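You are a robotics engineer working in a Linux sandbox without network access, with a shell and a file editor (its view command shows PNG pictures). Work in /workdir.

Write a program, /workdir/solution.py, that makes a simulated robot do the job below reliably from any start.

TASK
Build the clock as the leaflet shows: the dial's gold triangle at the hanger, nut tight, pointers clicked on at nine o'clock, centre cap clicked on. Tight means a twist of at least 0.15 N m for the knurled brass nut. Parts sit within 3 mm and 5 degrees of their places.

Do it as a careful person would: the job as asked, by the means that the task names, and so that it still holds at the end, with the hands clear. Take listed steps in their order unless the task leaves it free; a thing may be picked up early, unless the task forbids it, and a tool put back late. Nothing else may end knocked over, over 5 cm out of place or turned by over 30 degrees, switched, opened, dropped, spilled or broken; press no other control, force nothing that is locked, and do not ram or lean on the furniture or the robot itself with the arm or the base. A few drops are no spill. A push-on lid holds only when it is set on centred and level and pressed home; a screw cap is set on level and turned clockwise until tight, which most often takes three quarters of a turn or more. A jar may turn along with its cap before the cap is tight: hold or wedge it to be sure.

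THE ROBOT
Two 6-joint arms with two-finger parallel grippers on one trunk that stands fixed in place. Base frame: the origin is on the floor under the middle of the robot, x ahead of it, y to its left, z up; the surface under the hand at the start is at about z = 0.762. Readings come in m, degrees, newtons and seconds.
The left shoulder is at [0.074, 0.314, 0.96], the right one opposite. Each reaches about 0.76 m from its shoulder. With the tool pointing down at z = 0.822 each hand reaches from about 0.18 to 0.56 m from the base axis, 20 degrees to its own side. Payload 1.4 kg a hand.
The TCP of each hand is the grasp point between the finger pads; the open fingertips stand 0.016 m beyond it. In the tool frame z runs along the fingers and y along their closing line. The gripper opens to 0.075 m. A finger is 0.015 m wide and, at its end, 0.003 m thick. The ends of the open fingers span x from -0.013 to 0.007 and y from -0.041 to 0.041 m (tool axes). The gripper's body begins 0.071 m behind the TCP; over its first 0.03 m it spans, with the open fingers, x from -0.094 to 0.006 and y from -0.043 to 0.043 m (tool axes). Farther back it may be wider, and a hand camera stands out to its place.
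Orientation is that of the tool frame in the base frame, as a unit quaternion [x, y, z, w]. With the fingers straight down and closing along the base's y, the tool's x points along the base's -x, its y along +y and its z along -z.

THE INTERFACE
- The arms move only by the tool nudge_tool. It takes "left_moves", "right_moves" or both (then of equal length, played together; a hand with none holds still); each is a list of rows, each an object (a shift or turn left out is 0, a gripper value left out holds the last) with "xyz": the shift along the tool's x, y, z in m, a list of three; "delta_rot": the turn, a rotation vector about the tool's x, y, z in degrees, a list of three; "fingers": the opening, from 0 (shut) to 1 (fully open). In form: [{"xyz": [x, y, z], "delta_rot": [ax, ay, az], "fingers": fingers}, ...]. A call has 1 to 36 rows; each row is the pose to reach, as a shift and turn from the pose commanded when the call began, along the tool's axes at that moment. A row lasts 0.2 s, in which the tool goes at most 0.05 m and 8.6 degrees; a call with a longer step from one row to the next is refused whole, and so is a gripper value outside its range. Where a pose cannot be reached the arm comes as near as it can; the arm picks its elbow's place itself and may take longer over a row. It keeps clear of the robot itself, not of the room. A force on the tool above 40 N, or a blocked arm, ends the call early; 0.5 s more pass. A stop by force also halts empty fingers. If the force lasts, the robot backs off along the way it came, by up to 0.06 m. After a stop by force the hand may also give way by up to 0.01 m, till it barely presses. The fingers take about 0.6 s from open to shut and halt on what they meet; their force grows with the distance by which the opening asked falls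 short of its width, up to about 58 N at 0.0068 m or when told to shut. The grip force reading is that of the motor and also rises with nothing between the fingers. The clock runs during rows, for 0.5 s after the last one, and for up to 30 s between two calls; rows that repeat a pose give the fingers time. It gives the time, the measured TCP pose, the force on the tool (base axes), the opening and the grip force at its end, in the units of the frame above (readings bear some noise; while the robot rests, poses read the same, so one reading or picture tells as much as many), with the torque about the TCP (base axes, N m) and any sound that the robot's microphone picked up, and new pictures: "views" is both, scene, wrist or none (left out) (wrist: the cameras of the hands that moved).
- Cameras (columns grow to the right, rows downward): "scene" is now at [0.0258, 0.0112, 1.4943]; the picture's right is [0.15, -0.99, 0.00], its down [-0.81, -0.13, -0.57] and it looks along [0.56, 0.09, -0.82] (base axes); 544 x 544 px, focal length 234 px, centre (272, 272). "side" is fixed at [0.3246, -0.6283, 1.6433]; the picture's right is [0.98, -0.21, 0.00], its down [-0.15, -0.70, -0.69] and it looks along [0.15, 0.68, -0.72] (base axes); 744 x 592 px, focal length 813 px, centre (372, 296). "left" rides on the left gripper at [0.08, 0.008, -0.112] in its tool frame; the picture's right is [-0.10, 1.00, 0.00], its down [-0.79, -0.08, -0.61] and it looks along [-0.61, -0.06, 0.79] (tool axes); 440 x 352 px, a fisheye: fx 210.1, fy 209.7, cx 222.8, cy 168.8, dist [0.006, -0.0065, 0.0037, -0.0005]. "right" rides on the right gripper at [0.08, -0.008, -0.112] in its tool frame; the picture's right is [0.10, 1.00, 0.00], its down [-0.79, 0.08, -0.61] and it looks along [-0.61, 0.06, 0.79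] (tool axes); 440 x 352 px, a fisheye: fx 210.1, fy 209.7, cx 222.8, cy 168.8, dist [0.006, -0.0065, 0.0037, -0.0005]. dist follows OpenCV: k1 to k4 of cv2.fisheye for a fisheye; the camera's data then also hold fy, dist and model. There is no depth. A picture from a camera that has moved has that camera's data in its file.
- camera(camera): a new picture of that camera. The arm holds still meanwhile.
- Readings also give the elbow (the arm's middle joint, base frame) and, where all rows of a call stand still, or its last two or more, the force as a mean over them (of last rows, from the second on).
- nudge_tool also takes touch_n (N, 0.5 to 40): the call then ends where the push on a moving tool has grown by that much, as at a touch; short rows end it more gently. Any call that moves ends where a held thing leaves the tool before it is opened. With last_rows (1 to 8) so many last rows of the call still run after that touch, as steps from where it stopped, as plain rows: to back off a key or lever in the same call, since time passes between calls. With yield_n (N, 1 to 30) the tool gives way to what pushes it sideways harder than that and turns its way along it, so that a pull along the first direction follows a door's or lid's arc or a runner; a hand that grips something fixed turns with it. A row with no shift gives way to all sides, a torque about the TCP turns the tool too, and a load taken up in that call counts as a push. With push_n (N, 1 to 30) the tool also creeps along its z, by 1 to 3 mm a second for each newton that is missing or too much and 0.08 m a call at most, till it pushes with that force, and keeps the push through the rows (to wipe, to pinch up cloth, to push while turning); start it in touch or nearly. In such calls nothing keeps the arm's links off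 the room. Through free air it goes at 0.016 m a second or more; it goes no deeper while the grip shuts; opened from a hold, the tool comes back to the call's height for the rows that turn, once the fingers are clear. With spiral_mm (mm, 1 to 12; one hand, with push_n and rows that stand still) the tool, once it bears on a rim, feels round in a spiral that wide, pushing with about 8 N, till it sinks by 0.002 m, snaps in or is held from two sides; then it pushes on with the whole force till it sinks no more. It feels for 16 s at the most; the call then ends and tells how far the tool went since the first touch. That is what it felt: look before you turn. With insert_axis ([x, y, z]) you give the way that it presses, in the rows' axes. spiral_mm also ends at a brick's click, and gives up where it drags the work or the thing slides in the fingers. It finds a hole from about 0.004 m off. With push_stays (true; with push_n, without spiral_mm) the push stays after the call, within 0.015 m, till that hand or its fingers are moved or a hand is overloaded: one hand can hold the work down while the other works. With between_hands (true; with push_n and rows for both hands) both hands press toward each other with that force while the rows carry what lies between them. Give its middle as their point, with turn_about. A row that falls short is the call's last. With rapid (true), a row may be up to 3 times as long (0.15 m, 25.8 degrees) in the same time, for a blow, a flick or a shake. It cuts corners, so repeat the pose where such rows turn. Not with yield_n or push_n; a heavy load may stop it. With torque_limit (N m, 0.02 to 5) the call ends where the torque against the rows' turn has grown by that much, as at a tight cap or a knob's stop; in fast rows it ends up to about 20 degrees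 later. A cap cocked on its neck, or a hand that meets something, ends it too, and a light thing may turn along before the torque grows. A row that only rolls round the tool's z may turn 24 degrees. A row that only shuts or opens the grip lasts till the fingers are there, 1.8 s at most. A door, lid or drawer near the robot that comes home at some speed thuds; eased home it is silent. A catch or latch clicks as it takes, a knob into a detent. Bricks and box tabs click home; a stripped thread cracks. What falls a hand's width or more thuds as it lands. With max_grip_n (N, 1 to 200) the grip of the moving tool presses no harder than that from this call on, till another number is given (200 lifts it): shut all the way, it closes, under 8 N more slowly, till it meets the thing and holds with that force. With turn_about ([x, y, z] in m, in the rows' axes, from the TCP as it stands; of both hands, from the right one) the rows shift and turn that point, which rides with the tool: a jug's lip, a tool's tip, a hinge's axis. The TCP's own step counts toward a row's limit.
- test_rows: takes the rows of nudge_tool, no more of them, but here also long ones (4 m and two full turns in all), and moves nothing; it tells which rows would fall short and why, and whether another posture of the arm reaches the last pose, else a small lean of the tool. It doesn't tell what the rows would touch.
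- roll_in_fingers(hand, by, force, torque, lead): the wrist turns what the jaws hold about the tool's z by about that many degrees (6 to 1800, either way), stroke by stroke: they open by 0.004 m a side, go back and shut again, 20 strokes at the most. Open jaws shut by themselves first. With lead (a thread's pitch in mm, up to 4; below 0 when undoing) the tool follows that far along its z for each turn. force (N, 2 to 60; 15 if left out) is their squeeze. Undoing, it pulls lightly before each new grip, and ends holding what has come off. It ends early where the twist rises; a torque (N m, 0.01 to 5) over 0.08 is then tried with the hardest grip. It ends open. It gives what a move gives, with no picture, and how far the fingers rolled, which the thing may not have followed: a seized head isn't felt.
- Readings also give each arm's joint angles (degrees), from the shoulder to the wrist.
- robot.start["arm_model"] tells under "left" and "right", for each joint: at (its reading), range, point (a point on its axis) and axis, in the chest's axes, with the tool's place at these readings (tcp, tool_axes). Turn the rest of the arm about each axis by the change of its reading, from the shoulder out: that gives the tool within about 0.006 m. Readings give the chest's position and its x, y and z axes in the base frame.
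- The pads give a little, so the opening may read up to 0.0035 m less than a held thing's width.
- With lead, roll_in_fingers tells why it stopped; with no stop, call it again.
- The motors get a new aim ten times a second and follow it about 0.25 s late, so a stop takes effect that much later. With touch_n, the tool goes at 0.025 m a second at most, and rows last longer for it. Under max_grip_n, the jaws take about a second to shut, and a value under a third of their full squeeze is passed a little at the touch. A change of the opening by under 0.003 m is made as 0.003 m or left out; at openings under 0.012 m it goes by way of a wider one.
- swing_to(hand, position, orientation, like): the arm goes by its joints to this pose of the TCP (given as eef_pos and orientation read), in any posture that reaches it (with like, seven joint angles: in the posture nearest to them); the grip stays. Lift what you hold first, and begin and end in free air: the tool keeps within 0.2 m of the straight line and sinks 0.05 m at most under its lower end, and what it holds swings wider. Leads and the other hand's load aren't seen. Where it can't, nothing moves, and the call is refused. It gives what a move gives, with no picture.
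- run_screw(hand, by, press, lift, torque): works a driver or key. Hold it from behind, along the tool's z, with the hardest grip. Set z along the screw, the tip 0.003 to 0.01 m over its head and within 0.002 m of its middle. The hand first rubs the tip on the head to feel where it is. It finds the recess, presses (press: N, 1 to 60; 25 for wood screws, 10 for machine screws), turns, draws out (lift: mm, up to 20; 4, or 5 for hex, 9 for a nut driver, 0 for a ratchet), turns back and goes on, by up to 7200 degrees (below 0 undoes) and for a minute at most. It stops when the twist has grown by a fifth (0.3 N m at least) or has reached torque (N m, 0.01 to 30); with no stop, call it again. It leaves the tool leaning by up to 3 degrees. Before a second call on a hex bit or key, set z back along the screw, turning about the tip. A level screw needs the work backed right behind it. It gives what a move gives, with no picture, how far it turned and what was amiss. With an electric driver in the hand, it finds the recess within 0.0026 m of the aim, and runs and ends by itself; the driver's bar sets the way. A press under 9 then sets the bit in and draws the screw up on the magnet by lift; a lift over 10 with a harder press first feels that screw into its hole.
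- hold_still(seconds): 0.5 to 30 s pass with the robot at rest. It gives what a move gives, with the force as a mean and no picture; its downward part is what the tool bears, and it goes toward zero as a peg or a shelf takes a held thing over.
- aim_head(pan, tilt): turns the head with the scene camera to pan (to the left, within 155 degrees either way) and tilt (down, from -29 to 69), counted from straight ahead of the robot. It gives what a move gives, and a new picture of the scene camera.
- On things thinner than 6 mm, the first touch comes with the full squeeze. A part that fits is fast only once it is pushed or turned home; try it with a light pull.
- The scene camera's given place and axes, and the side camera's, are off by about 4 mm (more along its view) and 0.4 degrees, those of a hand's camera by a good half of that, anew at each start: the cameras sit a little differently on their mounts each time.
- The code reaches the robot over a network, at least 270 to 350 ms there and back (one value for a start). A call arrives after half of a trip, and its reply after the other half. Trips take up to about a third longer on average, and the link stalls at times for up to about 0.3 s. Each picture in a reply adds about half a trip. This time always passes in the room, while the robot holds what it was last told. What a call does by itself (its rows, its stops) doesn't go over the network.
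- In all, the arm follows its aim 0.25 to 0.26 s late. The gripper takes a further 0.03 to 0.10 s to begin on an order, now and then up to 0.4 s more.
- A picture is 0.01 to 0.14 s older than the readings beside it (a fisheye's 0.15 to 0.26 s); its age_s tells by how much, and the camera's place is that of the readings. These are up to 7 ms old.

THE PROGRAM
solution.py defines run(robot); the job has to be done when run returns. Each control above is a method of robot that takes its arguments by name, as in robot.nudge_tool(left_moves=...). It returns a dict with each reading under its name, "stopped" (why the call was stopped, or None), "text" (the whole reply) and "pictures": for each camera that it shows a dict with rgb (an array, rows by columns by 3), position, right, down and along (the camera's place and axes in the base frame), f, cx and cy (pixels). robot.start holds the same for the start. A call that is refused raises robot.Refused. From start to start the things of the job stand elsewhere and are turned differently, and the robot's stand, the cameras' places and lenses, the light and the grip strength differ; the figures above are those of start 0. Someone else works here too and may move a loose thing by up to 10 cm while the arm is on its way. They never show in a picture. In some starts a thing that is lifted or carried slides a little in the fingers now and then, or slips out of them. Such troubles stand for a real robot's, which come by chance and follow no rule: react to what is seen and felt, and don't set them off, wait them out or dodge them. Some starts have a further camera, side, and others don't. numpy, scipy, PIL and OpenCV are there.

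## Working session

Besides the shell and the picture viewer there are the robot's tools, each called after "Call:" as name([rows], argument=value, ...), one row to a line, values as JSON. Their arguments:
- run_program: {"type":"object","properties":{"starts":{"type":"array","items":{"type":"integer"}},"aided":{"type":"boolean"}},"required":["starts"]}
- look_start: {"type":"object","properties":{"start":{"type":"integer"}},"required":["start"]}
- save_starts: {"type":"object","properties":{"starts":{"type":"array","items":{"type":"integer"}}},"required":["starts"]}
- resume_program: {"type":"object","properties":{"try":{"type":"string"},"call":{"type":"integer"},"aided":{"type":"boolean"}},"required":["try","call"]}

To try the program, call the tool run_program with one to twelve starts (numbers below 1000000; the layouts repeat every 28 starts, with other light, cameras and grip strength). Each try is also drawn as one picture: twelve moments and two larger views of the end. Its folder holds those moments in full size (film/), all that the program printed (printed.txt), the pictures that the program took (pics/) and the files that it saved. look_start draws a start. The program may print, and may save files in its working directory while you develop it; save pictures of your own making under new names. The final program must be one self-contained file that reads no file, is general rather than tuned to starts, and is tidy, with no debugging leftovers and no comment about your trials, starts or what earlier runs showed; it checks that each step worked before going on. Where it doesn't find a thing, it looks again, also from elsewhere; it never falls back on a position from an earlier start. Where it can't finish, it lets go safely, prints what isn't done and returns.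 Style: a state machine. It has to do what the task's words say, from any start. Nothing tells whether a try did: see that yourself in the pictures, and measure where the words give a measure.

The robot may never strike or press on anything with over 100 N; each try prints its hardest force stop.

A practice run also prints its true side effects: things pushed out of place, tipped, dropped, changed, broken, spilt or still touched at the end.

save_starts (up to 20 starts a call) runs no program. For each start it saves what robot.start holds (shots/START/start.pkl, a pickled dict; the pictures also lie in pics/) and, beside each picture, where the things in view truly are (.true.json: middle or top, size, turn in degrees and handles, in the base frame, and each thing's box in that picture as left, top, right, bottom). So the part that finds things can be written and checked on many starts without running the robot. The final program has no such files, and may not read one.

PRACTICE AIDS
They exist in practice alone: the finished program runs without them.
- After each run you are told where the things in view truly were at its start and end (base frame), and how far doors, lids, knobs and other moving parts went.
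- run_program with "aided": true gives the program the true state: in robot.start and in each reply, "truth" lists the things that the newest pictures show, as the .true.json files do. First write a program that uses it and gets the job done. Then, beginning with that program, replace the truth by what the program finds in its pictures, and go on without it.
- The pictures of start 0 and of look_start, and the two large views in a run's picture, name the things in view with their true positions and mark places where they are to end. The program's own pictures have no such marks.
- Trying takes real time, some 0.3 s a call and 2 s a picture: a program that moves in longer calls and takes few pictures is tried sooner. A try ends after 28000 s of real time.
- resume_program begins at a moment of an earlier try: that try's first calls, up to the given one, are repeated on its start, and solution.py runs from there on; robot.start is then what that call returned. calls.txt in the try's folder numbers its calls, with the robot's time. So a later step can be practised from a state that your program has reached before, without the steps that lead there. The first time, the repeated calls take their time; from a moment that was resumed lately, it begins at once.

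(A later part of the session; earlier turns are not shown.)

```bash
cd /workdir && cat src/08_job.py | sed -n 1,330p
```

```text
# ---------------------------------------------------------------- the job

Lead = namedtuple('Lead', 'score place findings')   # where a lost part may be, with a finding for each way it can lie


class Moves:
    """What the states share: where the work stands, and the moves and looks they are made of."""

    def __init__(self, robot):
        self.world = World(robot)
        self.clock = self.world.clock
        self.todo = list(PARTS)
        self.faults = []                      # what is on but not right, and cannot be undone
        self.tries = Counter()
        self.arm = None                       # the hand at work
        self.grasp = None                     # its tilt, and its azimuth at the shaft
        self.taken_at = None                  # the thing from which it took the part, and its pose over that
        self.lost_at = None                   # where a missing part was last known to be
        self.tipped = False                   # whether it was found lying on its side
        self.strokes = None                   # tilt, first and last azimuth of a stroke round the nut
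        self.play = np.eye(2) * 0.0008 ** 2   # covariance of the dial's place about the shaft
        for name, part in PARTS.items():
            self.world.things[part.board].parts[name] = part.home

    @property
    def name(self):
        return self.todo[0] if self.todo else 'clock'

    @property
    def part(self):
        return PARTS[self.name]

    @property
    def board(self):
        return self.world.things[self.part.board]

    @property
    def holder(self):
        """The thing on or beside which the part lies; None while it is held or missing."""
        return next((thing for thing in self.world.things.values() if self.name in thing.parts), None)

    @property
    def threaded(self):
        return self.holder is self.clock and np.hypot(*self.clock.parts[self.name][:2, 3]) < 0.005

    @property
    def astray(self):
        """Whether the part lies neither on its peg nor on the shaft."""
        return not self.threaded and not np.array_equal(self.holder.parts[self.name], self.part.home)

    @property
    def benched(self):
        """Whether the part lies on the bare bench, with no landmark near."""
        return extent(self.name, self.holder.place(self.name))[1] < BOARD_TOP - 0.004

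    @property
    def waiting(self):
        """Whether the part has yet to click."""
        return self.name in CLICKING and not self.world.clicked

    @property
    def shaft(self):
        return self.clock.pose[:3, 3]

    @property
    def dial_angle(self):
        return heading(inv(self.world.hanger.pose) @ self.clock.pose)

    @property
    def twelve(self):
        return heading(self.clock.pose) - self.dial_angle / 2

    @property
    def variation(self):
        """0 at first, then 1 and -1 in turn: a step that failed is tried a little differently."""
        return (0, 1, -1)[self.tries[self.name] % 3]

    def on_shaft(self, height):
        return self.shaft + height * UP

    def off_its_hour(self, pose):
        """The turn that a pointer at this pose still needs."""
        return wrap(self.twelve + self.part.angle - heading(pose))

    def count(self, what, most):
        self.tries[what] += 1
        if self.tries[what] > most:
            raise Trouble(f'{most} {what} were not enough')

    # ---- getting about

    def rise(self, arm):
        """Takes the hand up to travelling height, and a little nearer if it cannot go straight up."""
        if apply(arm.pose, CORNER)[2] < TRAVEL_HEIGHT - 0.008:
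            back = -toward(arm.radial(arm.pose[:3, 3]))
            goals = [shifted(aloft(arm.pose), by * back) for by in (0, 0.01, 0.02, 0.04)]
            arm.move(max(goals, key=lambda goal: arm.bend([goal], margin=1) > 0))

    def park(self, arm):
        goal = frame([0.25, 0.46 * arm.sign, 1.0], lean(0, 0))
        if np.linalg.norm(arm.pose[:3, 3] - goal[:3, 3]) > 0.07:
            self.rise(arm)
            arm.glide(goal)

    def take_over(self, arm):
        """Makes this the hand at work, with the other one out of its way."""
        self.park(self.world.other(arm))
        self.arm = arm
        self.rise(arm)

    def overlook(self, arm, swing=0, back=0.02, height=0.09):
        """Takes the open hand to where its camera sees the whole clock, swing degrees round from straight on."""
        azimuth = arm.radial(self.shaft) + swing
        for more, tilt in ((0, 40), (0.01, 45), (0.025, 48), (0.04, 50), (0.06, 50)):
            post = frame(self.on_shaft(height) - (back + more) * toward(azimuth), lean(azimuth, tilt))
            if arm.bend([post]) > 38:
                break
        self.rise(arm)
        arm.glide(post, FULL_OPENING)
        arm.relax()

    # ---- looking

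    def find(self, wanted, again=False):
        """Finds things, given with their patches, from the head, which is turned if need be."""
        for arm in self.world.arms:
            self.park(arm)
        wanted = dict(wanted)
        for pan in (0, 20, -20):
            shot = Shot(self.world.call('aim_head', pan=pan, tilt=55)['pictures']['scene'])
            for name in list(wanted):
                thing = self.world.things[name]
                pose = locate(shot, wanted[name], thing.pose if again else None)
                if pose is not None:
                    self.world.settle(thing, pose)
                    del wanted[name]
            if not wanted:
                return
        raise NotSeen(f'the {" and the ".join(wanted)} cannot be seen from the head')

    def holds(self, arm):
        width = THICKNESS[self.name] if self.tipped else self.part.width
        return abs(arm.opening - width + 0.001) < 0.0035

    def find_part(self, arm, shot, guess, shift, degrees):
        """Measures the part; if its outline fits badly, it is also tried higher, lower and turned."""
        def measure(pose):
            return self.world.measure(arm, shot, SHAPES[self.name], pose, shift, degrees)

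        found = measure(guess)
        if found.share < 0.8:
            turns = [0] if self.part.angle is None else range(-28, 29, 7)
            other = best(measure(shifted(turned(guess, guess[:3, 3], about_z(turn)), up * UP))
                         for turn in turns for up in (0, -0.0025, 0.0025))
            if other.merit > found.merit + 6:
                return other
        return found

    def check_load(self, arm, shot):
        """Measures how the part sits in the fingers; returns the share of its outline that was found."""
        if not self.holds(arm):
            raise Trouble('it has left the fingers')
        found = self.find_part(arm, shot, arm.pose @ arm.load, (0.0001, 0.001, 0.001), 3)
        if found.share > 0.4:
            arm.load = inv(arm.pose) @ found.pose
        return found.share

    def fit_dial(self, arm, shot, guess, span):
        """Measures the dial, with x toward the triangle if that shows."""
        found = self.world.measure(arm, shot, SHAPES['dial'], guess, 0.01, (5, 5, 1), span)
        for _ in range(2):
            angle, _ = triangle_angle(shot, inv(arm.pose @ arm.camera) @ found.pose)
            found = self.world.measure(arm, shot, SHAPES['dial'], found.pose @ frame(R=about_z(angle)),
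                                       0.005, 3, dots=DIAL_DOTS)
        return found

    def see_dial(self, arm, guess, span=0):
        """The dial's pose. Seen from low down its outline changes much with its tilt, so several are tried."""
        across = unit(np.cross(UP, (guess - arm.pose @ arm.camera)[:3, 3]))
        for wider, enough in ((0, 0.68 if span else 0.6), (4, 0.62), (9, 0.5)):
            shot, findings = arm.shoot(), []
            for tip in (0, 4, -4, 8, -8):
                start = turned(guess, guess[:3, 3], rotation(np.radians(tip) * across))
                findings.append(self.fit_dial(arm, shot, start, span + wider))
                if best(findings).share > (0.85 if span + wider else 0.7):
                    break
            if best(findings).share > enough:
                return best(findings).pose
        raise NotSeen(f'the dial does not show in the {arm.side} camera')

    def note_dial(self, pose):
        """Turns the clock's frame to the triangle of a dial at this pose, which has to lie flat on the spacer."""
        pose, seat = inv(self.world.hanger.pose) @ pose, PARTS['dial'].seat * UP
        self.clock.parts['dial'], self.clock.solids = frame(seat), SHAFT
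        self.world.tie(self.clock, self.world.hanger, heading(pose))
        self.world.loosen(self.clock, 0.0007, 3)
        if abs(pose[2, 3] - seat[2]) > 0.009 or slant(pose) > 5:
            raise Trouble('the dial does not lie flat on the spacer')

    def read_dial(self, arm):
        """Looks at the dial from above and returns its angle from the hanger."""
        for swing in (0, 25, -25):
            self.overlook(arm, swing + 10 * self.variation, back=0.04)
            self.note_dial(self.see_dial(arm, self.clock.place('dial'), span=5))
            shot, fit = self.world.sight(arm, self.clock, span=3)
            angle, match = triangle_angle(shot, fit.pose @ self.clock.parts['dial'])
            if match > 0.25 and abs(angle) < 3:
                return self.dial_angle
        raise NotSeen('the gold triangle does not show')

    def centre_dial(self, arm, shot):
        """The dial's hole is wide, so the shaft is measured against the dial, which serves as the landmark."""
        if 'dial' not in self.clock.parts or 'hour pointer' in self.clock.parts:
            return
        _, share, pose, _ = self.world.measure(arm, shot, SHAFT, self.clock.pose, (0.0001, 0.002, 0.0002), 0.1)
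        self.play += np.eye(2) * 0.0001 ** 2
        line = apply(inv(self.clock.pose) @ arm.pose, arm.camera[:3, 3])
        across = unit(np.array([-line[1], line[0]]))
        miss, spread = across @ (inv(self.clock.pose) @ pose)[:2, 3], across @ self.play @ across + 0.0002 ** 2
        if share > 0.5 and abs(miss) < 0.0006 + 2.5 * np.sqrt(spread):
            gain = self.play @ across / spread
            self.play -= np.outer(gain, across @ self.play)
            shift = np.r_[gain * miss, 0]
            self.clock.parts['dial'] = shifted(self.clock.parts['dial'], -shift)
            arm.bias[:3] -= self.clock.pose[:3, :3] @ shift

    def find_shaft(self, arm):
        """Measures afresh, from two sides, where the shaft stands in the dial's hole."""
        self.play = np.eye(2) * 0.0008 ** 2
        for swing in (-30, 30):
            self.overlook(arm, swing, back=0.01, height=0.08)
            self.centre_dial(arm, self.world.sight(arm, self.clock, span=5)[0])

    def survey_part(self, arm):
        """Looks over the clock and returns the part's pose in the clock's frame."""
        for swing in (0, 25, -25):
            self.overlook(arm, swing + 10 * self.variation, back=0.01, height=0.08)
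            shot, _ = self.world.sight(arm, self.clock, span=5)
            guess = self.clock.place(self.name)
            _, share, pose, _ = self.find_part(arm, shot, guess, (0.0003, 0.001, 0.002), (0.5, 0.5, 5))
            if self.name == 'spacer':
                # Black on black shows no edge, but the spacer hides the foot of the brass bush.
                to_camera = inv(arm.pose @ arm.camera)
                front = 0.0039 * unit(inv(to_camera)[:3, 3] - self.shaft) * [1, 1, 0]
                probes = apply(to_camera, [self.on_shaft(height) + front for height in (0.001, 0.012)])
                foot, brass = sample(shot.light, shot.project(probes)[None])[0] @ [1, 0, -1]
                share = 1 - foot / max(brass, 1e-3)
            if share > (0.3 if self.part.angle is None else 0.6):
                return inv(self.clock.pose) @ pose
        self.miss()

    # ---- looking for a lost part

    def forget(self):
        """Notes that the part may no longer be where it was thought to lie."""
        holder = self.holder
        self.lost_at = holder.place(self.name)[:3, 3]
        del holder.parts[self.name]

    def miss(self):
        holder = self.holder
        self.forget()
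        raise NotSeen(f'it does not show on the {holder.name}')

    def peer(self, place, swing, closely=False):
        """Takes a hand to where its camera sees a place, from swing degrees off straight on; returns the arm."""
        arm = min(self.world.arms, key=lambda arm: abs(arm.radial(place)))
        azimuth, landmark = arm.radial(place) + swing, self.world.nearest(place)
        posts = [pinch(place + up * UP - back * toward(azimuth), azimuth, tilt)
                 for back, up in ((0, 0.045), (0.03, 0.05), (0.06, 0.06)) for tilt in (26, 38) if closely]
        posts += [aloft(frame(place - back * toward(azimuth), lean(azimuth, 25))) for back in (0.09, 0.14, 0.19)]
        for post in posts:
            if arm.bend([aloft(post), post]) > 40 and self.clearance(shifted(post, -0.015 * UP)) > 0.02:
                self.take_over(arm)
                arm.glide(aloft(post), 0.04)
                with suppress(NotSeen):
                    self.world.sight(arm, landmark, span=9)
                if closely:
                    arm.move(post)
                    with suppress(NotSeen):
                        self.world.sight(arm, landmark, span=3, learn=False)
                return arm
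        raise OutOfReach('no hand camera can get there')

    def leads(self, arm):
        """Patches of the part's colour that nothing known accounts for and that its shape fits, the best first."""
        shot, eye, material = arm.shoot(), arm.pose @ arm.camera, SHAPES[self.name][0].material
        known = self.world.surroundings(arm) + [(TRIANGLE, inv(eye) @ thing.place('dial'))
                                                for thing in self.world.things.values() if 'dial' in thing.parts]
        known = [body for body in known if body[0].material in (material, 'robot')]
        free = 1 - cv2.dilate(silhouette(shot, known, np.s_[0:, 0:]), np.ones((3, 3)))
        free *= shot.inside(np.moveaxis(np.indices(free.shape)[::-1], 0, -1))
        masks = [cv2.morphologyEx((likeness(shot, material) > level) * free, cv2.MORPH_CLOSE, np.ones((3, 3)))
                 for level in (1, 1.5)]
        leads = [self.follow_up(arm, Stain(shot, contour, free)) for mask in masks
                 for contour in cv2.findContours(mask, cv2.RETR_LIST, cv2.CHAIN_APPROX_NONE)[0]
                 if 15 < cv2.contourArea(contour) < 3000]
        return sorted((lead for lead in leads if lead.score > 0.45), key=lambda lead: -lead.score)

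    def follow_up(self, arm, stain):
        """Fits the part to a patch in each way that it can lie, on the ground there or round the shaft."""
        eye, solids = arm.pose @ arm.camera, SHAPES[self.name]
        ray = eye[:3, :3] @ stain.shot.ray(stain.middle)
        grounds = [self.world.ground(eye[:3, 3], ray)]
        if np.linalg.norm(grounds[0] - eye[:3, 3]) > 0.42:
            return Lead(0, grounds[0], [])
        seat = self.on_shaft(self.part.rest)
        level = grounds[0] + ray * (seat[2] - grounds[0][2]) / ray[2]
        grounds += [level] * int(np.linalg.norm(level - seat) < 0.03)

        def match(ground, R):
            middle, lowest = extent(self.name, frame(R=R))
            return stain.match(solids, inv(eye) @ frame(ground + ray * (middle[2] - lowest) / ray[2] - middle, R))

        matches = [max((match(*guess) for guess in product(grounds, turns)), key=lambda pair: pair[0])
                   for turns in attitudes(self.name)]
        findings = [self.world.measure(arm, stain.shot, solids, eye @ T, (0.003, 0.003, 0.0005), (4, 4, 8))
                    for _, T in matches]
        for found in findings:
            found.spread[:3, :3] += 0.01 ** 2 * np.outer(ray, ray)   # one picture leaves the distance open
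        overlap, T = max(matches, key=lambda pair: pair[0])
        return Lead(overlap * np.sqrt(best(findings).share), extent(self.name, eye @ T)[0], findings)

    def examine(self, place):
        """Looks closely at a place from two sides; returns the pose of the part that both pictures bear out."""
        views = []
        for swing in (-22, 22):
            leads = self.leads(self.peer(place, swing + 10 * self.variation, closely=True))
            lead = next((lead for lead in leads if np.linalg.norm(lead.place - place) < 0.035), None)
```

```bash
cd /workdir && cat src/08_job.py | sed -n 330,610p
```

```text
            lead = next((lead for lead in leads if np.linalg.norm(lead.place - place) < 0.035), None)
            if lead is None:
                raise NotSeen('there is nothing there')
            place = lead.place
            views.append(lead.findings)
        upright, *others = map(fuse, *views)
        found = best([upright._replace(merit=upright.merit + 6)] + others)
        if found.share < 0.6:
            raise NotSeen('it is something else')
        return found.pose

    def note_part(self, pose):
        """Notes that the missing part has been found in about this pose."""
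        part, home = self.part, self.board.pose @ self.part.home
        self.tipped = 45 < slant(pose) < 135
        if slant(pose) < 7:
            pose = frame(pose[:3, 3], about_z(heading(pose)))
        middle, lowest = extent(self.name, pose)
        gap = lowest - self.world.ground(middle + 0.01 * UP, -UP)[2]
        if np.hypot(*(pose[:2, 3] - self.shaft[:2])) < 0.005:
            self.lay(max(part.rest, pose[2, 3] - self.shaft[2] - 0.002), heading(inv(self.clock.pose) @ pose))
        elif np.hypot(*(pose - home)[:2, 3]) < 0.003 and slant(pose) < 7:
            turn = 0 if part.angle is None else heading(inv(home) @ pose)
            self.board.parts[self.name] = part.home @ frame(R=about_z(turn)) if abs(turn) > 3 else part.home
        else:
            holder = self.world.nearest(middle)
            holder.parts[self.name] = inv(holder.pose) @ shifted(pose, -gap * (gap < 0.0045) * UP)

    def see_loose(self, arm, span=0, guide=False):
        """Measures a part that lies loose; returns the share of its outline that was found.

        As a guide, the part keeps its place and the arm's is corrected instead.
        """
        holder, expected = self.holder, self.holder.place(self.name)
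        _, share, pose, _ = self.world.measure(arm, arm.shoot(), SHAPES[self.name], expected,
                                               (0.003, 0.003, 0.0001), (0.3, 0.3, 6), span)
        if share > 0.5:
            drift = (pose - expected)[:3, 3] * [1, 1, 0] * guide
            arm.bias[:3] -= drift
            holder.parts[self.name] = inv(holder.pose) @ shifted(pose, -drift)
        return share

    # ---- handling

    def clearance(self, T):
        """How far a hand that comes down to this pose stays from the clock, and from the dial on its stand."""
        stand, points = self.world.things['dial board'], apply(T, HAND_POINTS)
        columns = [(apply(stand.pose, PARTS['dial'].home[:3, 3] + DIAL_THICKNESS * UP),
                    DIAL_RADIUS if 'dial' in stand.parts else 0.03)]
        if not self.threaded:
            on = self.clock.parts
            columns += [(self.on_shaft(SHAFT_TOP), 0.005),
                        (self.on_shaft(0.01), DIAL_RADIUS) if 'dial' in on else (self.shaft, 0.06)]
            columns += [(point, 0.002) for name in CLICKING if name in on and name != self.name
                        for point in corners(placed(at_origin(SHAPES[name][1:]), self.clock.place(name)))]
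        return min([np.maximum(np.hypot(*(points - top)[:, :2].T) - radius, points[:, 2] - top[2]).min()
                    for top, radius in columns if top[2] > points[:, 2].min() + 0.004], default=np.inf)

    def approaches(self, arm):
        """Azimuths at which an arm might take the part and bring it to the shaft, with a cost, the best first."""
        source, ahead = self.holder.place(self.name), arm.radial(self.shaft)
        options = []
        for swing, leeway in product(range(-68, 69, 4), (30, 0) if self.astray else (30,)):
            there, here, cost = arm.radial(source[:3, 3]) + swing, 0, 0.1 * abs(swing)
            if self.tipped:
                cost += abs(wrap(2 * (heading(source) - there))) / 2    # the fingers close on its faces
            elif self.part.angle is not None:
                blade = wrap(heading(source) - there)
                wanted = wrap(self.twelve + self.part.angle - blade - ahead)
                here = np.clip(wanted, -leeway, leeway)
                cost += 0.15 * abs(here) + 0.5 * abs(wanted - here) + 25 * over_blade(blade)
            options.append((cost, there, ahead + here))
        return sorted(set(options))

    def plan(self, arm):
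        """A score, the tilt, and the azimuths at the part and at the shaft, at which an arm moves it best."""
        place, options = self.holder.place(self.name)[:3, 3], []
        for cost, there, here in self.approaches(arm):
            for tilt in range(26, 49 if self.benched else 53, 2):
                ends = pinch(place, there, tilt), pinch(self.on_shaft(self.part.seat), here, tilt)
                room = self.clearance(ends[0])
                bend = room > 0.008 and arm.bend([aloft(T) for T in ends]) and arm.bend(ends)
                if bend:
                    score = min(bend, 56 + 7 * self.variation) - 0.5 * tilt - 2 * max(tilt - 44, 0)
                    options.append((score - cost - 1000 * max(0.03 - room, 0), tilt, there, here))
            if len(options) > 20:
                break
        return max(options, default=(-np.inf, 0, 0, 0))

    def pick_up(self, arm, load):
        """Notes that the fingers hold the part, at this pose in the tool frame."""
        if not self.holds(arm):
            raise Trouble(f'the fingers closed to {arm.opening * 1000:.0f} mm')
        holder = self.holder
        self.taken_at = holder, inv(holder.pose) @ arm.pose
        if holder is not self.clock:
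            self.world.loosen(holder, 0.001, 0.5)
        arm.part, arm.load, self.tries['threadings'] = self.name, load, 0
        del holder.parts[self.name]

    def lay(self, height, angle):
        """Notes that the part lies on the shaft, at this height and angle."""
        droop = DROOP if self.part.angle is not None and self.waiting else 0
        self.clock.parts[self.name] = frame(height * UP, about_z(angle) @ about_y(droop))

    def put_down(self, arm, height):
        self.lay(height, heading(inv(self.clock.pose) @ arm.pose @ arm.load))
        arm.part = None

    def let_go(self, arm, lift=0.02):
        arm.relax()
        arm.relax(self.part.width + 0.015, rows=3)
        arm.move(shifted(arm.pose, lift * UP), step=0.005)

    def withdraw(self, arm):
        """Opens the fingers, draws the hand back along them and takes it up."""
        arm.part = None
        for opening in (self.part.width + 0.005, self.part.width + 0.017):
            arm.relax(max(arm.opening, opening), rows=3)
        if apply(arm.pose, CORNER)[2] < TRAVEL_HEIGHT - 0.008:
            arm.move(shifted(arm.pose, -0.045 * arm.pose[:3, 2]), step=0.006)
        self.rise(arm)

    def over_spot(self, arm, board):
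        """The pose at which the held part, as nearly upright as the hand can turn it, meets a board's free spot."""
        spot, options = apply(board.pose, FREE_SPOTS[board.name]), []
        for swing, tilt, roll in product(range(-40, 41, 20), range(20, 49, 4), range(-50, 51, 5)):
            T = frame(R=about_z(arm.radial(spot) + swing) @ about_x(roll) @ lean(0, tilt))
            options.append((slant(T @ arm.load) + 0.3 * abs(tilt - self.grasp[0]) + 0.05 * abs(swing), T))
        hand = gripper(round(arm.opening, 4))
        for _, T in sorted(options, key=lambda option: option[0]):
            middle, lowest = extent(self.name, T @ arm.load)
            tips, body = (corners(placed(at_origin(solids), T))[:, 2].min()
                          for solids in (hand[:4], hand[4:] + [CAMERA_BODY]))
            T = shifted(T, spot - np.r_[middle[:2], min(lowest, tips)])
            if body > min(lowest, tips) + 0.004 and self.clearance(T) > 0.01 and arm.bend([aloft(T), T]):
                return T
        raise OutOfReach('there is no room to lay it out')

    def lower(self, arm, look, joints, doubt):
        """Lowers the held part round the shaft.

        Where it lands on a ledge, it is lifted and tried at the likeliest place that is left.
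        doubt is how far off its measured place may be, along the arm and across it.
        """
        azimuth = arm.radial(self.shaft)
        places = np.mgrid[-20:21, -20:21].reshape(2, -1).T * 0.0002
        chance = np.exp(-0.5 * np.sum((places / doubt) ** 2, 1))

        def where():
            return (apply(arm.pose, arm.load[:3, 3]) - self.shaft) @ about_z(azimuth)

        def pulse(shift):
            arm.pulse(shift, azimuth, arm.load[:3, 3], look, joints)

        for _ in range(12):
            touches = self.sink(places[chance.argmax()], where, pulse, arm.kicks[joints])
            ledge = where()[2]
            if ledge < self.part.rest + 0.002:
                return
            for touch in touches:
                chance *= 1 - 0.6 * np.exp(-0.5 * np.sum((places - touch) ** 2, 1) / slack(self.part, ledge) ** 2)
            for _ in range(5):
                if where()[2] < ledge + 0.0008:
                    pulse(np.array([0, 0, 0.0015]))
            look(closely=True)
        raise Trouble('it does not go down the shaft')

    def sink(self, aim, where, pulse, kicks):
        """Pulses the held part down at a place about the shaft's axis; returns where it would go no lower."""
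        part, learned = self.part, kicks.copy()
        lowest, touches, steers = where()[2], [], 0
        while where()[2] > part.rest + 0.001:
            at = where()
            room, steer = slack(part, at[2]), np.clip(0.85 * (aim - at[:2]), -0.003, 0.003)
            if len(touches) >= (3 if min(abs(at[2] - top) for top in [part.rest, *LEDGES]) < 0.002 else 8):
                kicks[:] = learned    # it was not friction that held the joints back
                break
            if np.abs(aim - at[:2]).max() > room and steers < (10 if at[2] > SHAFT_TOP + 0.001 else 3):
                steers += 1
                pulse(steer)
                continue
            pulse(np.r_[steer, -min(at[2] - part.rest, 3.3 * room)])
            touches, steers = touches + [where()[:2]], 0
            if where()[2] < lowest - 0.0004:
                lowest, touches, learned = where()[2], [], kicks.copy()
        return touches

    def bear_down(self, arm, point, most):
        """Presses a point of the tool down ever harder till the part clicks, leaning a little outward."""
        at, way = arm.link, 0.15 * toward(arm.radial(self.shaft)) - UP
        for force in (6, 11, *range(15, most + 1, 3)):
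            if not self.world.clicked:
                with suppress(Stopped, OutOfReach):
                    arm.play([at + arm.strain_for(force * way, point)] * 3)
        with suppress(Stopped):
            arm.play([at] * 3)

    def turn(self, arm, start, by):
        """Turns the hand about the shaft till it is at an angle to a start pose, bearing down lightly."""
        axis, now = self.on_shaft(self.part.rest), wrap(heading(arm.pose) - heading(start))
        arc = [turned(start, axis, about_z(a)) for a in np.linspace(now, by, int(abs(by - now) / 4.5) + 2)[1:]]
        arm.follow(arc, strain=arm.strain_for(-2.5 * UP, apply(inv(start), axis)))

    def sweep(self, arm):
        """A score, the tilt, and the first and last azimuth of an arm's best stroke round the nut."""
        options, ahead = [], arm.radial(self.shaft)
        for tilt in (28, 32, 36, 40, 44):
            first, last = (max([a for a in range(0, most + 1, 5) if least < arm.bend(
                [pinch(self.on_shaft(height), ahead + way * a, tilt) for height in (0.014, 0.03)])], default=-50)
                for way, most, least in ((1, 50, 54), (-1, 55, 42)))
            options.append((first + last - 1.5 * tilt, tilt, ahead + first, ahead - last))
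        return max(options)

    def at_nut(self, azimuth, above):
        foot = self.clock.parts['nut'][2, 3]
        return pinch(self.on_shaft(max(foot + 0.0005, 0.014) + above), azimuth, self.strokes[0])

    def go_to_nut(self):
        """Brings the hand that can turn the nut farthest over it."""
        arm = max(self.world.arms, key=self.sweep)
        self.take_over(arm)
        self.overlook(arm)
        self.world.sight(arm, self.clock, span=9)
        self.strokes = _, first, last = self.sweep(arm)[1:]
        if first - last < 30:
            raise OutOfReach('neither hand can turn it')
        arm.move(self.at_nut(arm.radial(self.shaft), 0.02), self.part.width + 0.015)
        self.centre_dial(arm, self.world.sight(arm, self.clock)[0])
        return first, last

    def stroke(self, first, last, grip, steps=1):
        """Takes the nut at one azimuth, turns it to the other in steps and lets go.

        Returns the number of the step at which its twist ended the turn, or None.
        """
        world, arm, part = self.world, self.arm, self.part

        def look():
            world.sight(arm, self.clock, learn=False)

        now = np.degrees(np.arctan2(arm.pose[1, 2], arm.pose[0, 2]))
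        way = np.linspace(now, first, int(abs(first - now) / 7) + 2)
        arm.follow([self.at_nut(azimuth, 0.011) for azimuth in way], part.width + 0.015)
        world.loosen(self.clock, 0.0002, 1)
        self.centre_dial(arm, world.sight(arm, self.clock)[0])
        arm.move(self.at_nut(first, 0.001), step=0.004)
        look()
        arm.servo(CORNER, apply(self.at_nut(first, 0), CORNER), look, first, (0.002, 0.0016, 0.0013))
        arm.relax(0, rows=5, max_grip_n=grip)
        start, tight_at = arm.pose, None
        for step in range(1, steps + 1):
            if not self.holds(arm):
                raise Trouble(f'the fingers closed to {arm.opening * 1000:.0f} mm')
            self.turn(arm, start, (last - first) * step / steps)
            if steps > 1 and arm.torque[2] > TWIST:
                tight_at = step
                break
        foot = self.clock.parts['nut'][2, 3] + PITCH * wrap(heading(arm.pose) - heading(start)) / 360
        self.clock.parts['nut'] = frame(max(part.seat, foot) * UP)
        self.let_go(arm, lift=0.011)
        return tight_at

    def rub(self, arm, by):
        """Turns the dial with the backs of the shut fingers on its rim."""
        centre = self.on_shaft(PARTS['dial'].seat + DIAL_THICKNESS / 2)
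        azimuth = arm.radial(centre) - by / 2
        run_up = azimuth - 3 * np.sign(by)    # takes up the joints' slack before the touch
        arm.glide(aloft(at_rim(centre, run_up, 0.015)), 0)
        self.world.sight(arm, self.clock, span=5)
        arm.move(at_rim(centre, run_up, 0.012))
        arm.move(at_rim(centre, azimuth, 0.003), step=0.003, strain=0)
        arm.move(at_rim(centre, azimuth, 0), step=0.002, strain=arm.strain_for(1.5 * toward(azimuth), CORNER))
        arc = [at_rim(centre, azimuth + a, -0.001) for a in np.linspace(0, by, int(abs(by) / 3) + 3)[1:]]
        arm.follow(arc, strain=arm.strain_for(1.5 * toward(azimuth + by / 2), CORNER))
        arm.move(at_rim(centre, azimuth + by, 0.012), step=0.004, strain=0)
```

```bash
cd /workdir && cat src/09_job2.py
```

```text
class Job(Moves):
    """The state machine. Each state is a method that returns the name of the next one."""

    def run(self):
        state = 'survey'
        while state:
            try:
                state = self.step(state)
            except (Trouble, self.world.robot.Refused, np.linalg.LinAlgError) as trouble:
                print(f'{self.name}: {trouble}')
                self.tries[self.name] += 1
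                if state in ('give_up', 'finish'):
                    state = 'report'
                else:
                    state = 'recover' if self.tries[self.name] <= 8 and self.world.time < PATIENCE else 'give_up'

    def step(self, state):
        return getattr(self, state)()

    # ---- beginning

    def survey(self):
        self.find(PATCHES)
        self.world.tie(self.world.hanger, self.clock, 0)
        return 'calibrate'

    def calibrate(self):
        """Finds each camera's place on its hand from the open fingers over the bare bench."""
        for arm in self.world.arms:
            for y, azimuth in ((0.17, -25), (0.12, -45), (0.22, -10)):
                arm.glide(frame([0.27, y * arm.sign, 0.84], lean(azimuth * arm.sign, -25)), FULL_OPENING)
                bodies, guess = arm.bodies(), inv(arm.camera)
                fit = Fit(arm.shoot(), bodies[:4], guess, placed(bodies[4:], guess), belief(0.003, 0.23),
                          pivot=ORIGIN, reaches=(10, 7, 4, 3, 2, 2))
                if fit.share > 0.6:
                    arm.camera = inv(fit.pose)
                    break
            else:
                raise NotSeen(f'the {arm.side} fingers do not show clearly')
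            self.park(arm)
        return 'choose'

    def choose(self):
        """Takes the work up where the next part stands."""
        if not self.todo:
            return 'finish'
        if self.arm and self.arm.part:
            return 'watch' if self.name == 'dial' else 'thread'
        if self.holder is None:
            return 'search_dial' if self.name == 'dial' else 'search'
        if self.threaded:
            return {'dial': 'turn_dial', 'nut': 'run_down_nut'}.get(self.name, 'inspect')
        return 'fetch_dial' if self.name == 'dial' else 'fetch'

    def done(self):
        print(f'{self.todo.pop(0)}: done')
        self.world.clicked = False
        return 'choose'

    # ---- the small parts

    def fetch(self):
        world, name, part, holder = self.world, self.name, self.part, self.holder
        arm = max(world.arms, key=self.plan)
        score, tilt, azimuth, at_shaft = self.plan(arm)
        if score == -np.inf:
            raise OutOfReach('neither hand can get at it')
        loose, benched, half = self.astray, self.benched, THICKNESS[name] / 2
        hold = max(part.hold, 0.0018) if loose else part.hold

        def goal(height):
            return pinch(apply(holder.place(name), half * UP) + (hold - half + height) * UP, azimuth, tilt)

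        def look():
            if benched:
                self.see_loose(arm, guide=True)
            else:
                world.sight(arm, holder, learn=False)

        self.take_over(arm)
        arm.glide(aloft(goal(0)), part.width + 0.02)
        world.sight(arm, holder, span=9)
        _, tilt, azimuth, at_shaft = max(self.plan(arm), (-1e3, tilt, azimuth, at_shaft))
        if part.angle is not None and over_blade(heading(holder.place(name)) - azimuth):
            hold += 0.0008
        shown = []
        for height, step, span in ((0.045, 0.02, 3), (0.016, 0.012, 0), (0.003, 0.004, 0)):
            arm.move(goal(height), step=step)
            if loose:
                with suppress(NotSeen):
                    world.sight(arm, holder, span, learn=not benched)
                shown.append(self.see_loose(arm, span))
            else:
                shown.append(holder.share_of(name, world.sight(arm, holder, span)[1]))
        if max(shown) < 0.4:
            self.miss()
        arm.servo(CORNER, apply(goal(0), CORNER), look, azimuth, (0.0008, 0.0007, 0.0007))
        if loose and part.hold < 0:    # a thin part is taken with the fingertips on the ground
            arm.move(goal(-0.007), step=0.002, strain=0)
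            arm.bias[2] += (goal(-hold) - arm.pose)[2, 3]
        arm.play([arm.command] * 6, 0, max_grip_n=part.grip)
        if self.tipped:                # the fingers turn its faces square to them
            pose = holder.place(name)
            square = about_z(wrap(2 * (azimuth - heading(pose))) / 2)
            holder.parts[name] = inv(holder.pose) @ turned(pose, apply(pose, half * UP), square)
        look()
        seated = self.threaded and holder.parts[name][2, 3] < part.seat + 0.003
        self.pick_up(arm, inv(arm.pose) @ holder.place(name))
        self.grasp = tilt, at_shaft
        if seated and part.angle is not None:
            self.turn(arm, arm.pose, at_shaft - azimuth)
            return 'align'
        arm.move(shifted(arm.pose, 0.03 * (-arm.pose[:3, 2] if benched else UP)), step=0.004)
        self.check_load(arm, arm.shoot())
        return 'thread'

    def thread(self):
        world, arm, part = self.world, self.arm, self.part
        tilt, azimuth = self.grasp

        def goal(height):
            R = lean(azimuth, tilt)
            if part.angle is not None:
                R = about_z(np.clip(self.off_its_hour(frame(R=R) @ arm.load), -leeway, leeway)) @ R
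            return frame(self.on_shaft(height) - R @ arm.load[:3, 3], R)

        def look(closely=False):
            shot, _ = world.sight(arm, self.clock, learn=False)
            if closely or not self.holds(arm):
                self.check_load(arm, shot)

        self.tries['threadings'] += 1
        if self.tries['threadings'] > 2 or slant(frame(R=lean(0, tilt)) @ arm.load) > 12:
            return 'lay_out'
        for leeway in (20, 10, 5, 0):    # how far the hand may turn to make up for a pointer's angle in it
            if arm.bend([aloft(goal(0))]) and arm.bend([goal(part.rest)]) > 46:
                break
        self.rise(arm)
        arm.glide(aloft(goal(0)))
        self.check_load(arm, world.sight(arm, self.clock, span=9)[0])
        for height, step in ((0.018, 0.012), (0.007, 0.004)):
            arm.move(goal(SHAFT_TOP + height), step=step)
            shot, _ = world.sight(arm, self.clock)
        self.check_load(arm, shot)
        self.centre_dial(arm, shot)
        self.lower(arm, look, UPRIGHT, doubt=(0.002 if self.tries[self.name] else 0.0012, 0.0005))
        if self.name in CLICKING:
            return 'press' if part.angle is None else 'align'
        return 'start_nut' if self.name == 'nut' else 'release'

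    def align(self):
        """Turns a pointer to its hour; one that is far off or hard to see is set down, to be looked at from above."""
        arm = self.arm
        for _ in range(5):
            share = self.check_load(arm, self.world.sight(arm, self.clock, learn=False)[0])
            miss = self.off_its_hour(arm.pose @ arm.load)
            if abs(miss) > 12 or share < 0.65:
                break
            if abs(miss) < 2:
                return 'press'
            self.turn(arm, arm.pose, miss)
        return 'release'

    def press(self):
        """Presses the held part home, as hard as the pads' friction allows."""
        self.bear_down(self.arm, self.arm.load[:3, 3], most=27)
        return 'release'

    def release(self):
        self.put_down(self.arm, self.part.rest if self.waiting else self.part.seat)
        self.let_go(self.arm, lift=0.03)
        return 'inspect'

    def inspect(self):
        """Checks the part where it was left; one that is not home yet is pushed or taken up again."""
        part = self.part
        self.lay(self.clock.parts[self.name][2, 3], heading(self.clock.parts[self.name]))
        pose = self.survey_part(self.arm)
        high = pose[2, 3] > part.seat + 0.003
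        askew = 0 if part.angle is None else abs(self.off_its_hour(self.clock.pose @ pose))
        self.lay(pose[2, 3] if high else part.rest if self.waiting else part.seat, heading(pose))
        if self.world.clicked and (high or askew > 5):
            self.faults.append(f'the {self.name} has clicked on out of place')
        if self.world.clicked or not (high or self.waiting):
            return 'done'
        self.count(f'fresh starts with the {self.name}', 6)
        return 'fetch' if high or askew > 3 else 'push'

    def push(self):
        """Pushes a part home from above, with the fingertips on either side of the shaft."""
        top = self.on_shaft(self.part.rest + max(solid.starts[:, 2].max() for solid in SHAPES[self.name]))

        def post(arm, tilt, height):
            R = lean(arm.radial(top), tilt)
            return frame(top + height * UP - R @ CORNER, R)

        def look():
            self.world.sight(arm, self.clock, learn=False)

        def ease(arm, tilt):
            return min(arm.bend([aloft(post(arm, tilt, 0))]) and arm.bend([post(arm, tilt, 0)]), 52) - 0.5 * tilt

        arm, tilt = max(product(self.world.arms, range(24, 49, 3)), key=lambda choice: ease(*choice))
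        self.take_over(arm)
        arm.glide(aloft(post(arm, tilt, 0)), 2 * self.part.bore + 0.002)
        self.world.sight(arm, self.clock, span=9)
        for height in (0.016, 0.003):
            arm.move(post(arm, tilt, height), step=0.004)
            look()
        arm.servo(CORNER, top + 0.001 * UP, look, arm.radial(top), (0.0008, 0.0007, 0.001))
        self.bear_down(arm, CORNER, most=36)
        arm.move(shifted(arm.pose, 0.03 * UP), step=0.005)
        return 'inspect'

    # ---- the dial

    def fetch_dial(self):
        world, arm, board = self.world, self.world.left, self.board

        def goal(back, up):
            centre = apply(board.place('dial'), DIAL_THICKNESS / 2 * UP)
            return shifted(edgewise(centre, azimuth, 10), up * UP - back * toward(azimuth))

        if self.holder is not board or board.parts['dial'][2, 3] < self.part.home[2, 3] - 0.006:
            raise OutOfReach('it can be taken by its rim only from its stand')
        for azimuth in range(-6 * abs(self.variation), -80, -3):
            if arm.bend([goal(0.04, 0.09), goal(0.04, 0.01), goal(0, 0), goal(0, 0.1)], margin=8 + 3 * self.variation):
                break
        self.take_over(arm)
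        arm.glide(goal(0.04, 0.09), 0.032)
        world.sight(arm, board, span=9)
        for back, up, step in ((0.04, 0.012, 0.02), (0.02, 0.003, 0.012), (0, 0.002, 0.006)):
            arm.move(goal(back, up), step=step)
            world.sight(arm, board)
        start = arm.pose
        for opening, up in ((0.022, 0.003), (0.014, 0.006), (0, 0.008)):
            arm.move(shifted(start, up * UP), opening, strain=0, max_grip_n=self.part.grip)
            arm.play([arm.command] * 3, opening)
        self.pick_up(arm, inv(edgewise(DIAL_THICKNESS / 2 * UP, 0, 0)))
        arm.move(shifted(arm.pose, 0.03 * UP), step=0.006)
        arm.move(shifted(start, 0.1 * UP))
        return 'watch'

    def watch(self):
        """Stations the right camera over the clock: the hand that holds the dial sees only its edge."""
        world = self.world
        self.overlook(world.right, back=0.06, height=0.125)
        world.sight(world.right, self.clock, span=9)
        world.sight(world.right, self.clock)
        world.tie(world.hanger, self.clock, 0)
        return 'thread_dial'

    def thread_dial(self):
        arm, observer, part = self.world.left, self.world.right, self.part

        def goal(height):
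            R = edgewise(ORIGIN, azimuth, dip)[:3, :3]
            return frame(self.on_shaft(height) - R @ arm.load[:3, 3], R)

        def look(closely=False):
            if not self.holds(arm):
                raise Trouble('it has left the fingers')
            expected = arm.pose @ arm.load
            arm.bias[:3] += (self.see_dial(observer, expected, 2 * closely) - expected)[:3, 3]

        for dip, azimuth in ((dip, azimuth) for dip in range(3, 13) for azimuth in range(-90, -40, 3)):
            low = goal(part.seat)
            if arm.bend([goal(SHAFT_TOP + 0.025), low, shifted(low, -0.045 * low[:3, 2])]):
                break
        arm.glide(goal(SHAFT_TOP + 0.025))
        arm.load = inv(arm.pose) @ self.see_dial(observer, arm.pose @ arm.load, span=5)
        for height, step in ((0.014, 0.008), (0.006, 0.004)):
            arm.move(goal(SHAFT_TOP + height), step=step)
            look()
        self.lower(arm, look, SIDEWAYS, doubt=(0.0012, 0.0012))
        self.note_dial(frame(self.on_shaft(part.seat), about_z(heading(arm.pose @ arm.load))))
        self.withdraw(arm)
        self.note_dial(self.see_dial(observer, self.clock.place('dial')))
        return 'turn_dial'

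    def turn_dial(self):
        """Rubs the dial round till its triangle is at the hanger."""
        arm = self.arm
        self.take_over(arm)
        angle, lost = self.read_dial(arm), 0
        for _ in range(8):
            miss = DIAL_LEAD - angle
            if abs(miss) < 1.6:
                break
            by = np.clip(miss + lost * np.sign(miss), -60, 60) / np.interp(abs(miss), (5, 15), (1, 1.2))
            self.rub(arm, by)
            before, angle = angle, self.read_dial(arm)
            lost = np.clip((lost + np.sign(by) * (by + before - angle)) / 2, 0, 4) if abs(by) < 15 else 0
        if self.name == 'dial' and abs(angle) > 4:
            raise Trouble('it does not turn to the hanger')
        self.find_shaft(arm)
        return 'done' if self.name == 'dial' else 'run_down_nut'

    # ---- the nut

    def start_nut(self):
        self.put_down(self.arm, self.part.rest)
        self.turn(self.arm, self.arm.pose, -12)
        self.let_go(self.arm, lift=0.03)
        return 'run_down_nut'

    def run_down_nut(self):
        """Spins the nut down with a light grip; a dial that has crept is set right while it is still free."""
        first, last = self.go_to_nut()
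        while (gap := self.clock.parts['nut'][2, 3] - self.part.seat) > 0.0003:
            self.count('strokes', 90)
            self.stroke(first, last, grip=18)
            if gap < 0.0009 and self.dial_angle < -1.2:
                return 'turn_dial'
        return 'tighten'

    def tighten(self):
        """Turns the nut in small steps with a hard grip; it is tight once a fresh grip meets its twist at once."""
        _, first, last = self.strokes
        met = None
        for _ in range(14):
            before, met = met, self.stroke(first, last, grip=48, steps=int((first - last) / 7))
            if before and met and met <= 3:
                return 'check_nut'
        raise Trouble('it does not get tight')

    def check_nut(self):
        self.world.loosen(self.clock, 0.0002, 1)
        self.find_shaft(self.arm)
        if self.survey_part(self.arm)[2, 3] > self.part.seat + 0.002 or abs(self.dial_angle) > 4.3:
            return 'undo_nut'
        return 'done'

    def undo_nut(self):
        """Frees the dial, or a nut that has jammed, by most of a turn."""
        self.count('loosenings', 2)
        first, last = self.go_to_nut()
        for _ in range(int(300 / (first - last - 15)) + 1):
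            self.stroke(last + 15, first, grip=50)
        return 'turn_dial'

    # ---- trouble, and the end

    def recover(self):
        """Gets the hand clear and looks round afresh, so that the work can be taken up where it stands."""
        arm = self.arm
        if arm is None:
            return 'survey'
        arm.relax()
        if arm.part and self.holds(arm):
            self.rise(arm)
            return 'choose'
        if arm.part:
            self.lost_at = apply(arm.pose, arm.load[:3, 3])
            place = apply(inv(self.clock.pose), self.lost_at)
            if np.hypot(*place[:2]) < 0.005 and (place[2] < SHAFT_TOP or self.name == 'dial'):
                self.put_down(arm, self.part.rest)
        elif self.holder and self.astray and self.name != 'dial':
            self.forget()
        self.withdraw(arm)
        arm.bias[:] = 0
        if self.holder is not self.clock:
            self.find({self.board.name: BOARD_PATCHES + [DIAL_PATCH] * ('dial' in self.board.parts)}, again=True)
        return 'choose'

    def search(self):
        """Looks for a missing part: where it was lost, then over its board, over the clock and all round them."""
        places = [self.lost_at, self.board.pose[:3, 3], self.shaft]
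        places += [self.lost_at + 0.13 * toward(azimuth) for azimuth in (180, 90, -90, 0)]
        examined = []
        for place in places:
            leads = []
            with suppress(OutOfReach):
                leads = self.leads(self.peer(place, 10 * self.variation - 10))
            for lead in leads[:4]:
                if all(np.linalg.norm(lead.place - other) > 0.02 for other in examined):
                    examined.append(lead.place)
                    with suppress(NotSeen, OutOfReach):
                        self.note_part(self.examine(lead.place))
                        return 'choose'
        raise NotSeen('it cannot be found')

    def search_dial(self):
        """A dial that has slipped can be taken again only if it has fallen back on its stand."""
        home = self.board.pose @ self.part.home
        pose = self.see_dial(self.peer(home[:3, 3], 15 * self.variation), home, span=9)
        self.board.parts['dial'] = inv(self.board.pose) @ pose
        return 'fetch_dial'

    def lay_out(self):
        """Sets down a part that sits crooked in the fingers or will not go on; it falls flat and is taken afresh."""
        world, arm = self.world, self.arm
        board = world.things['dial board' if arm is world.left else 'pointer board']
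        self.count('attempts at laying it out', 6)
        self.rise(arm)
        arm.glide(aloft(self.over_spot(arm, board)))
        world.sight(arm, board, span=9)
        post = self.over_spot(arm, board)
        for height, step in ((0.03, 0.015), (0.008, 0.006)):
            arm.move(shifted(post, height * UP), step=step)
            with suppress(NotSeen):
                world.sight(arm, board, span=3, learn=False)
        arm.move(shifted(post, -0.001 * UP), step=0.003, strain=0)
        self.lost_at = apply(arm.pose, arm.load[:3, 3])
        self.withdraw(arm)
        return 'search'

    def give_up(self):
        """Sets a held part back where it was taken from."""
        arm = self.arm
        if arm is None:
            return 'finish'
        if arm.part and self.holds(arm):
            holder, pose = self.taken_at
            self.rise(arm)
            arm.glide(aloft(holder.pose @ pose))
            with suppress(NotSeen):
                self.world.sight(arm, holder, span=9)
            arm.move(shifted(holder.pose @ pose, 0.003 * UP), step=0.006)
        self.withdraw(arm)
        return 'finish'

    def finish(self):
        for arm in self.world.arms:
            self.park(arm)
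        return 'report'

    def report(self):
        lacking = self.faults + [f'the {name} is not fitted' for name in self.todo]
        print(f'Not done: {"; ".join(lacking)}.' if lacking else 'The clock is built.')


def run(robot):
    Job(robot).run()
```

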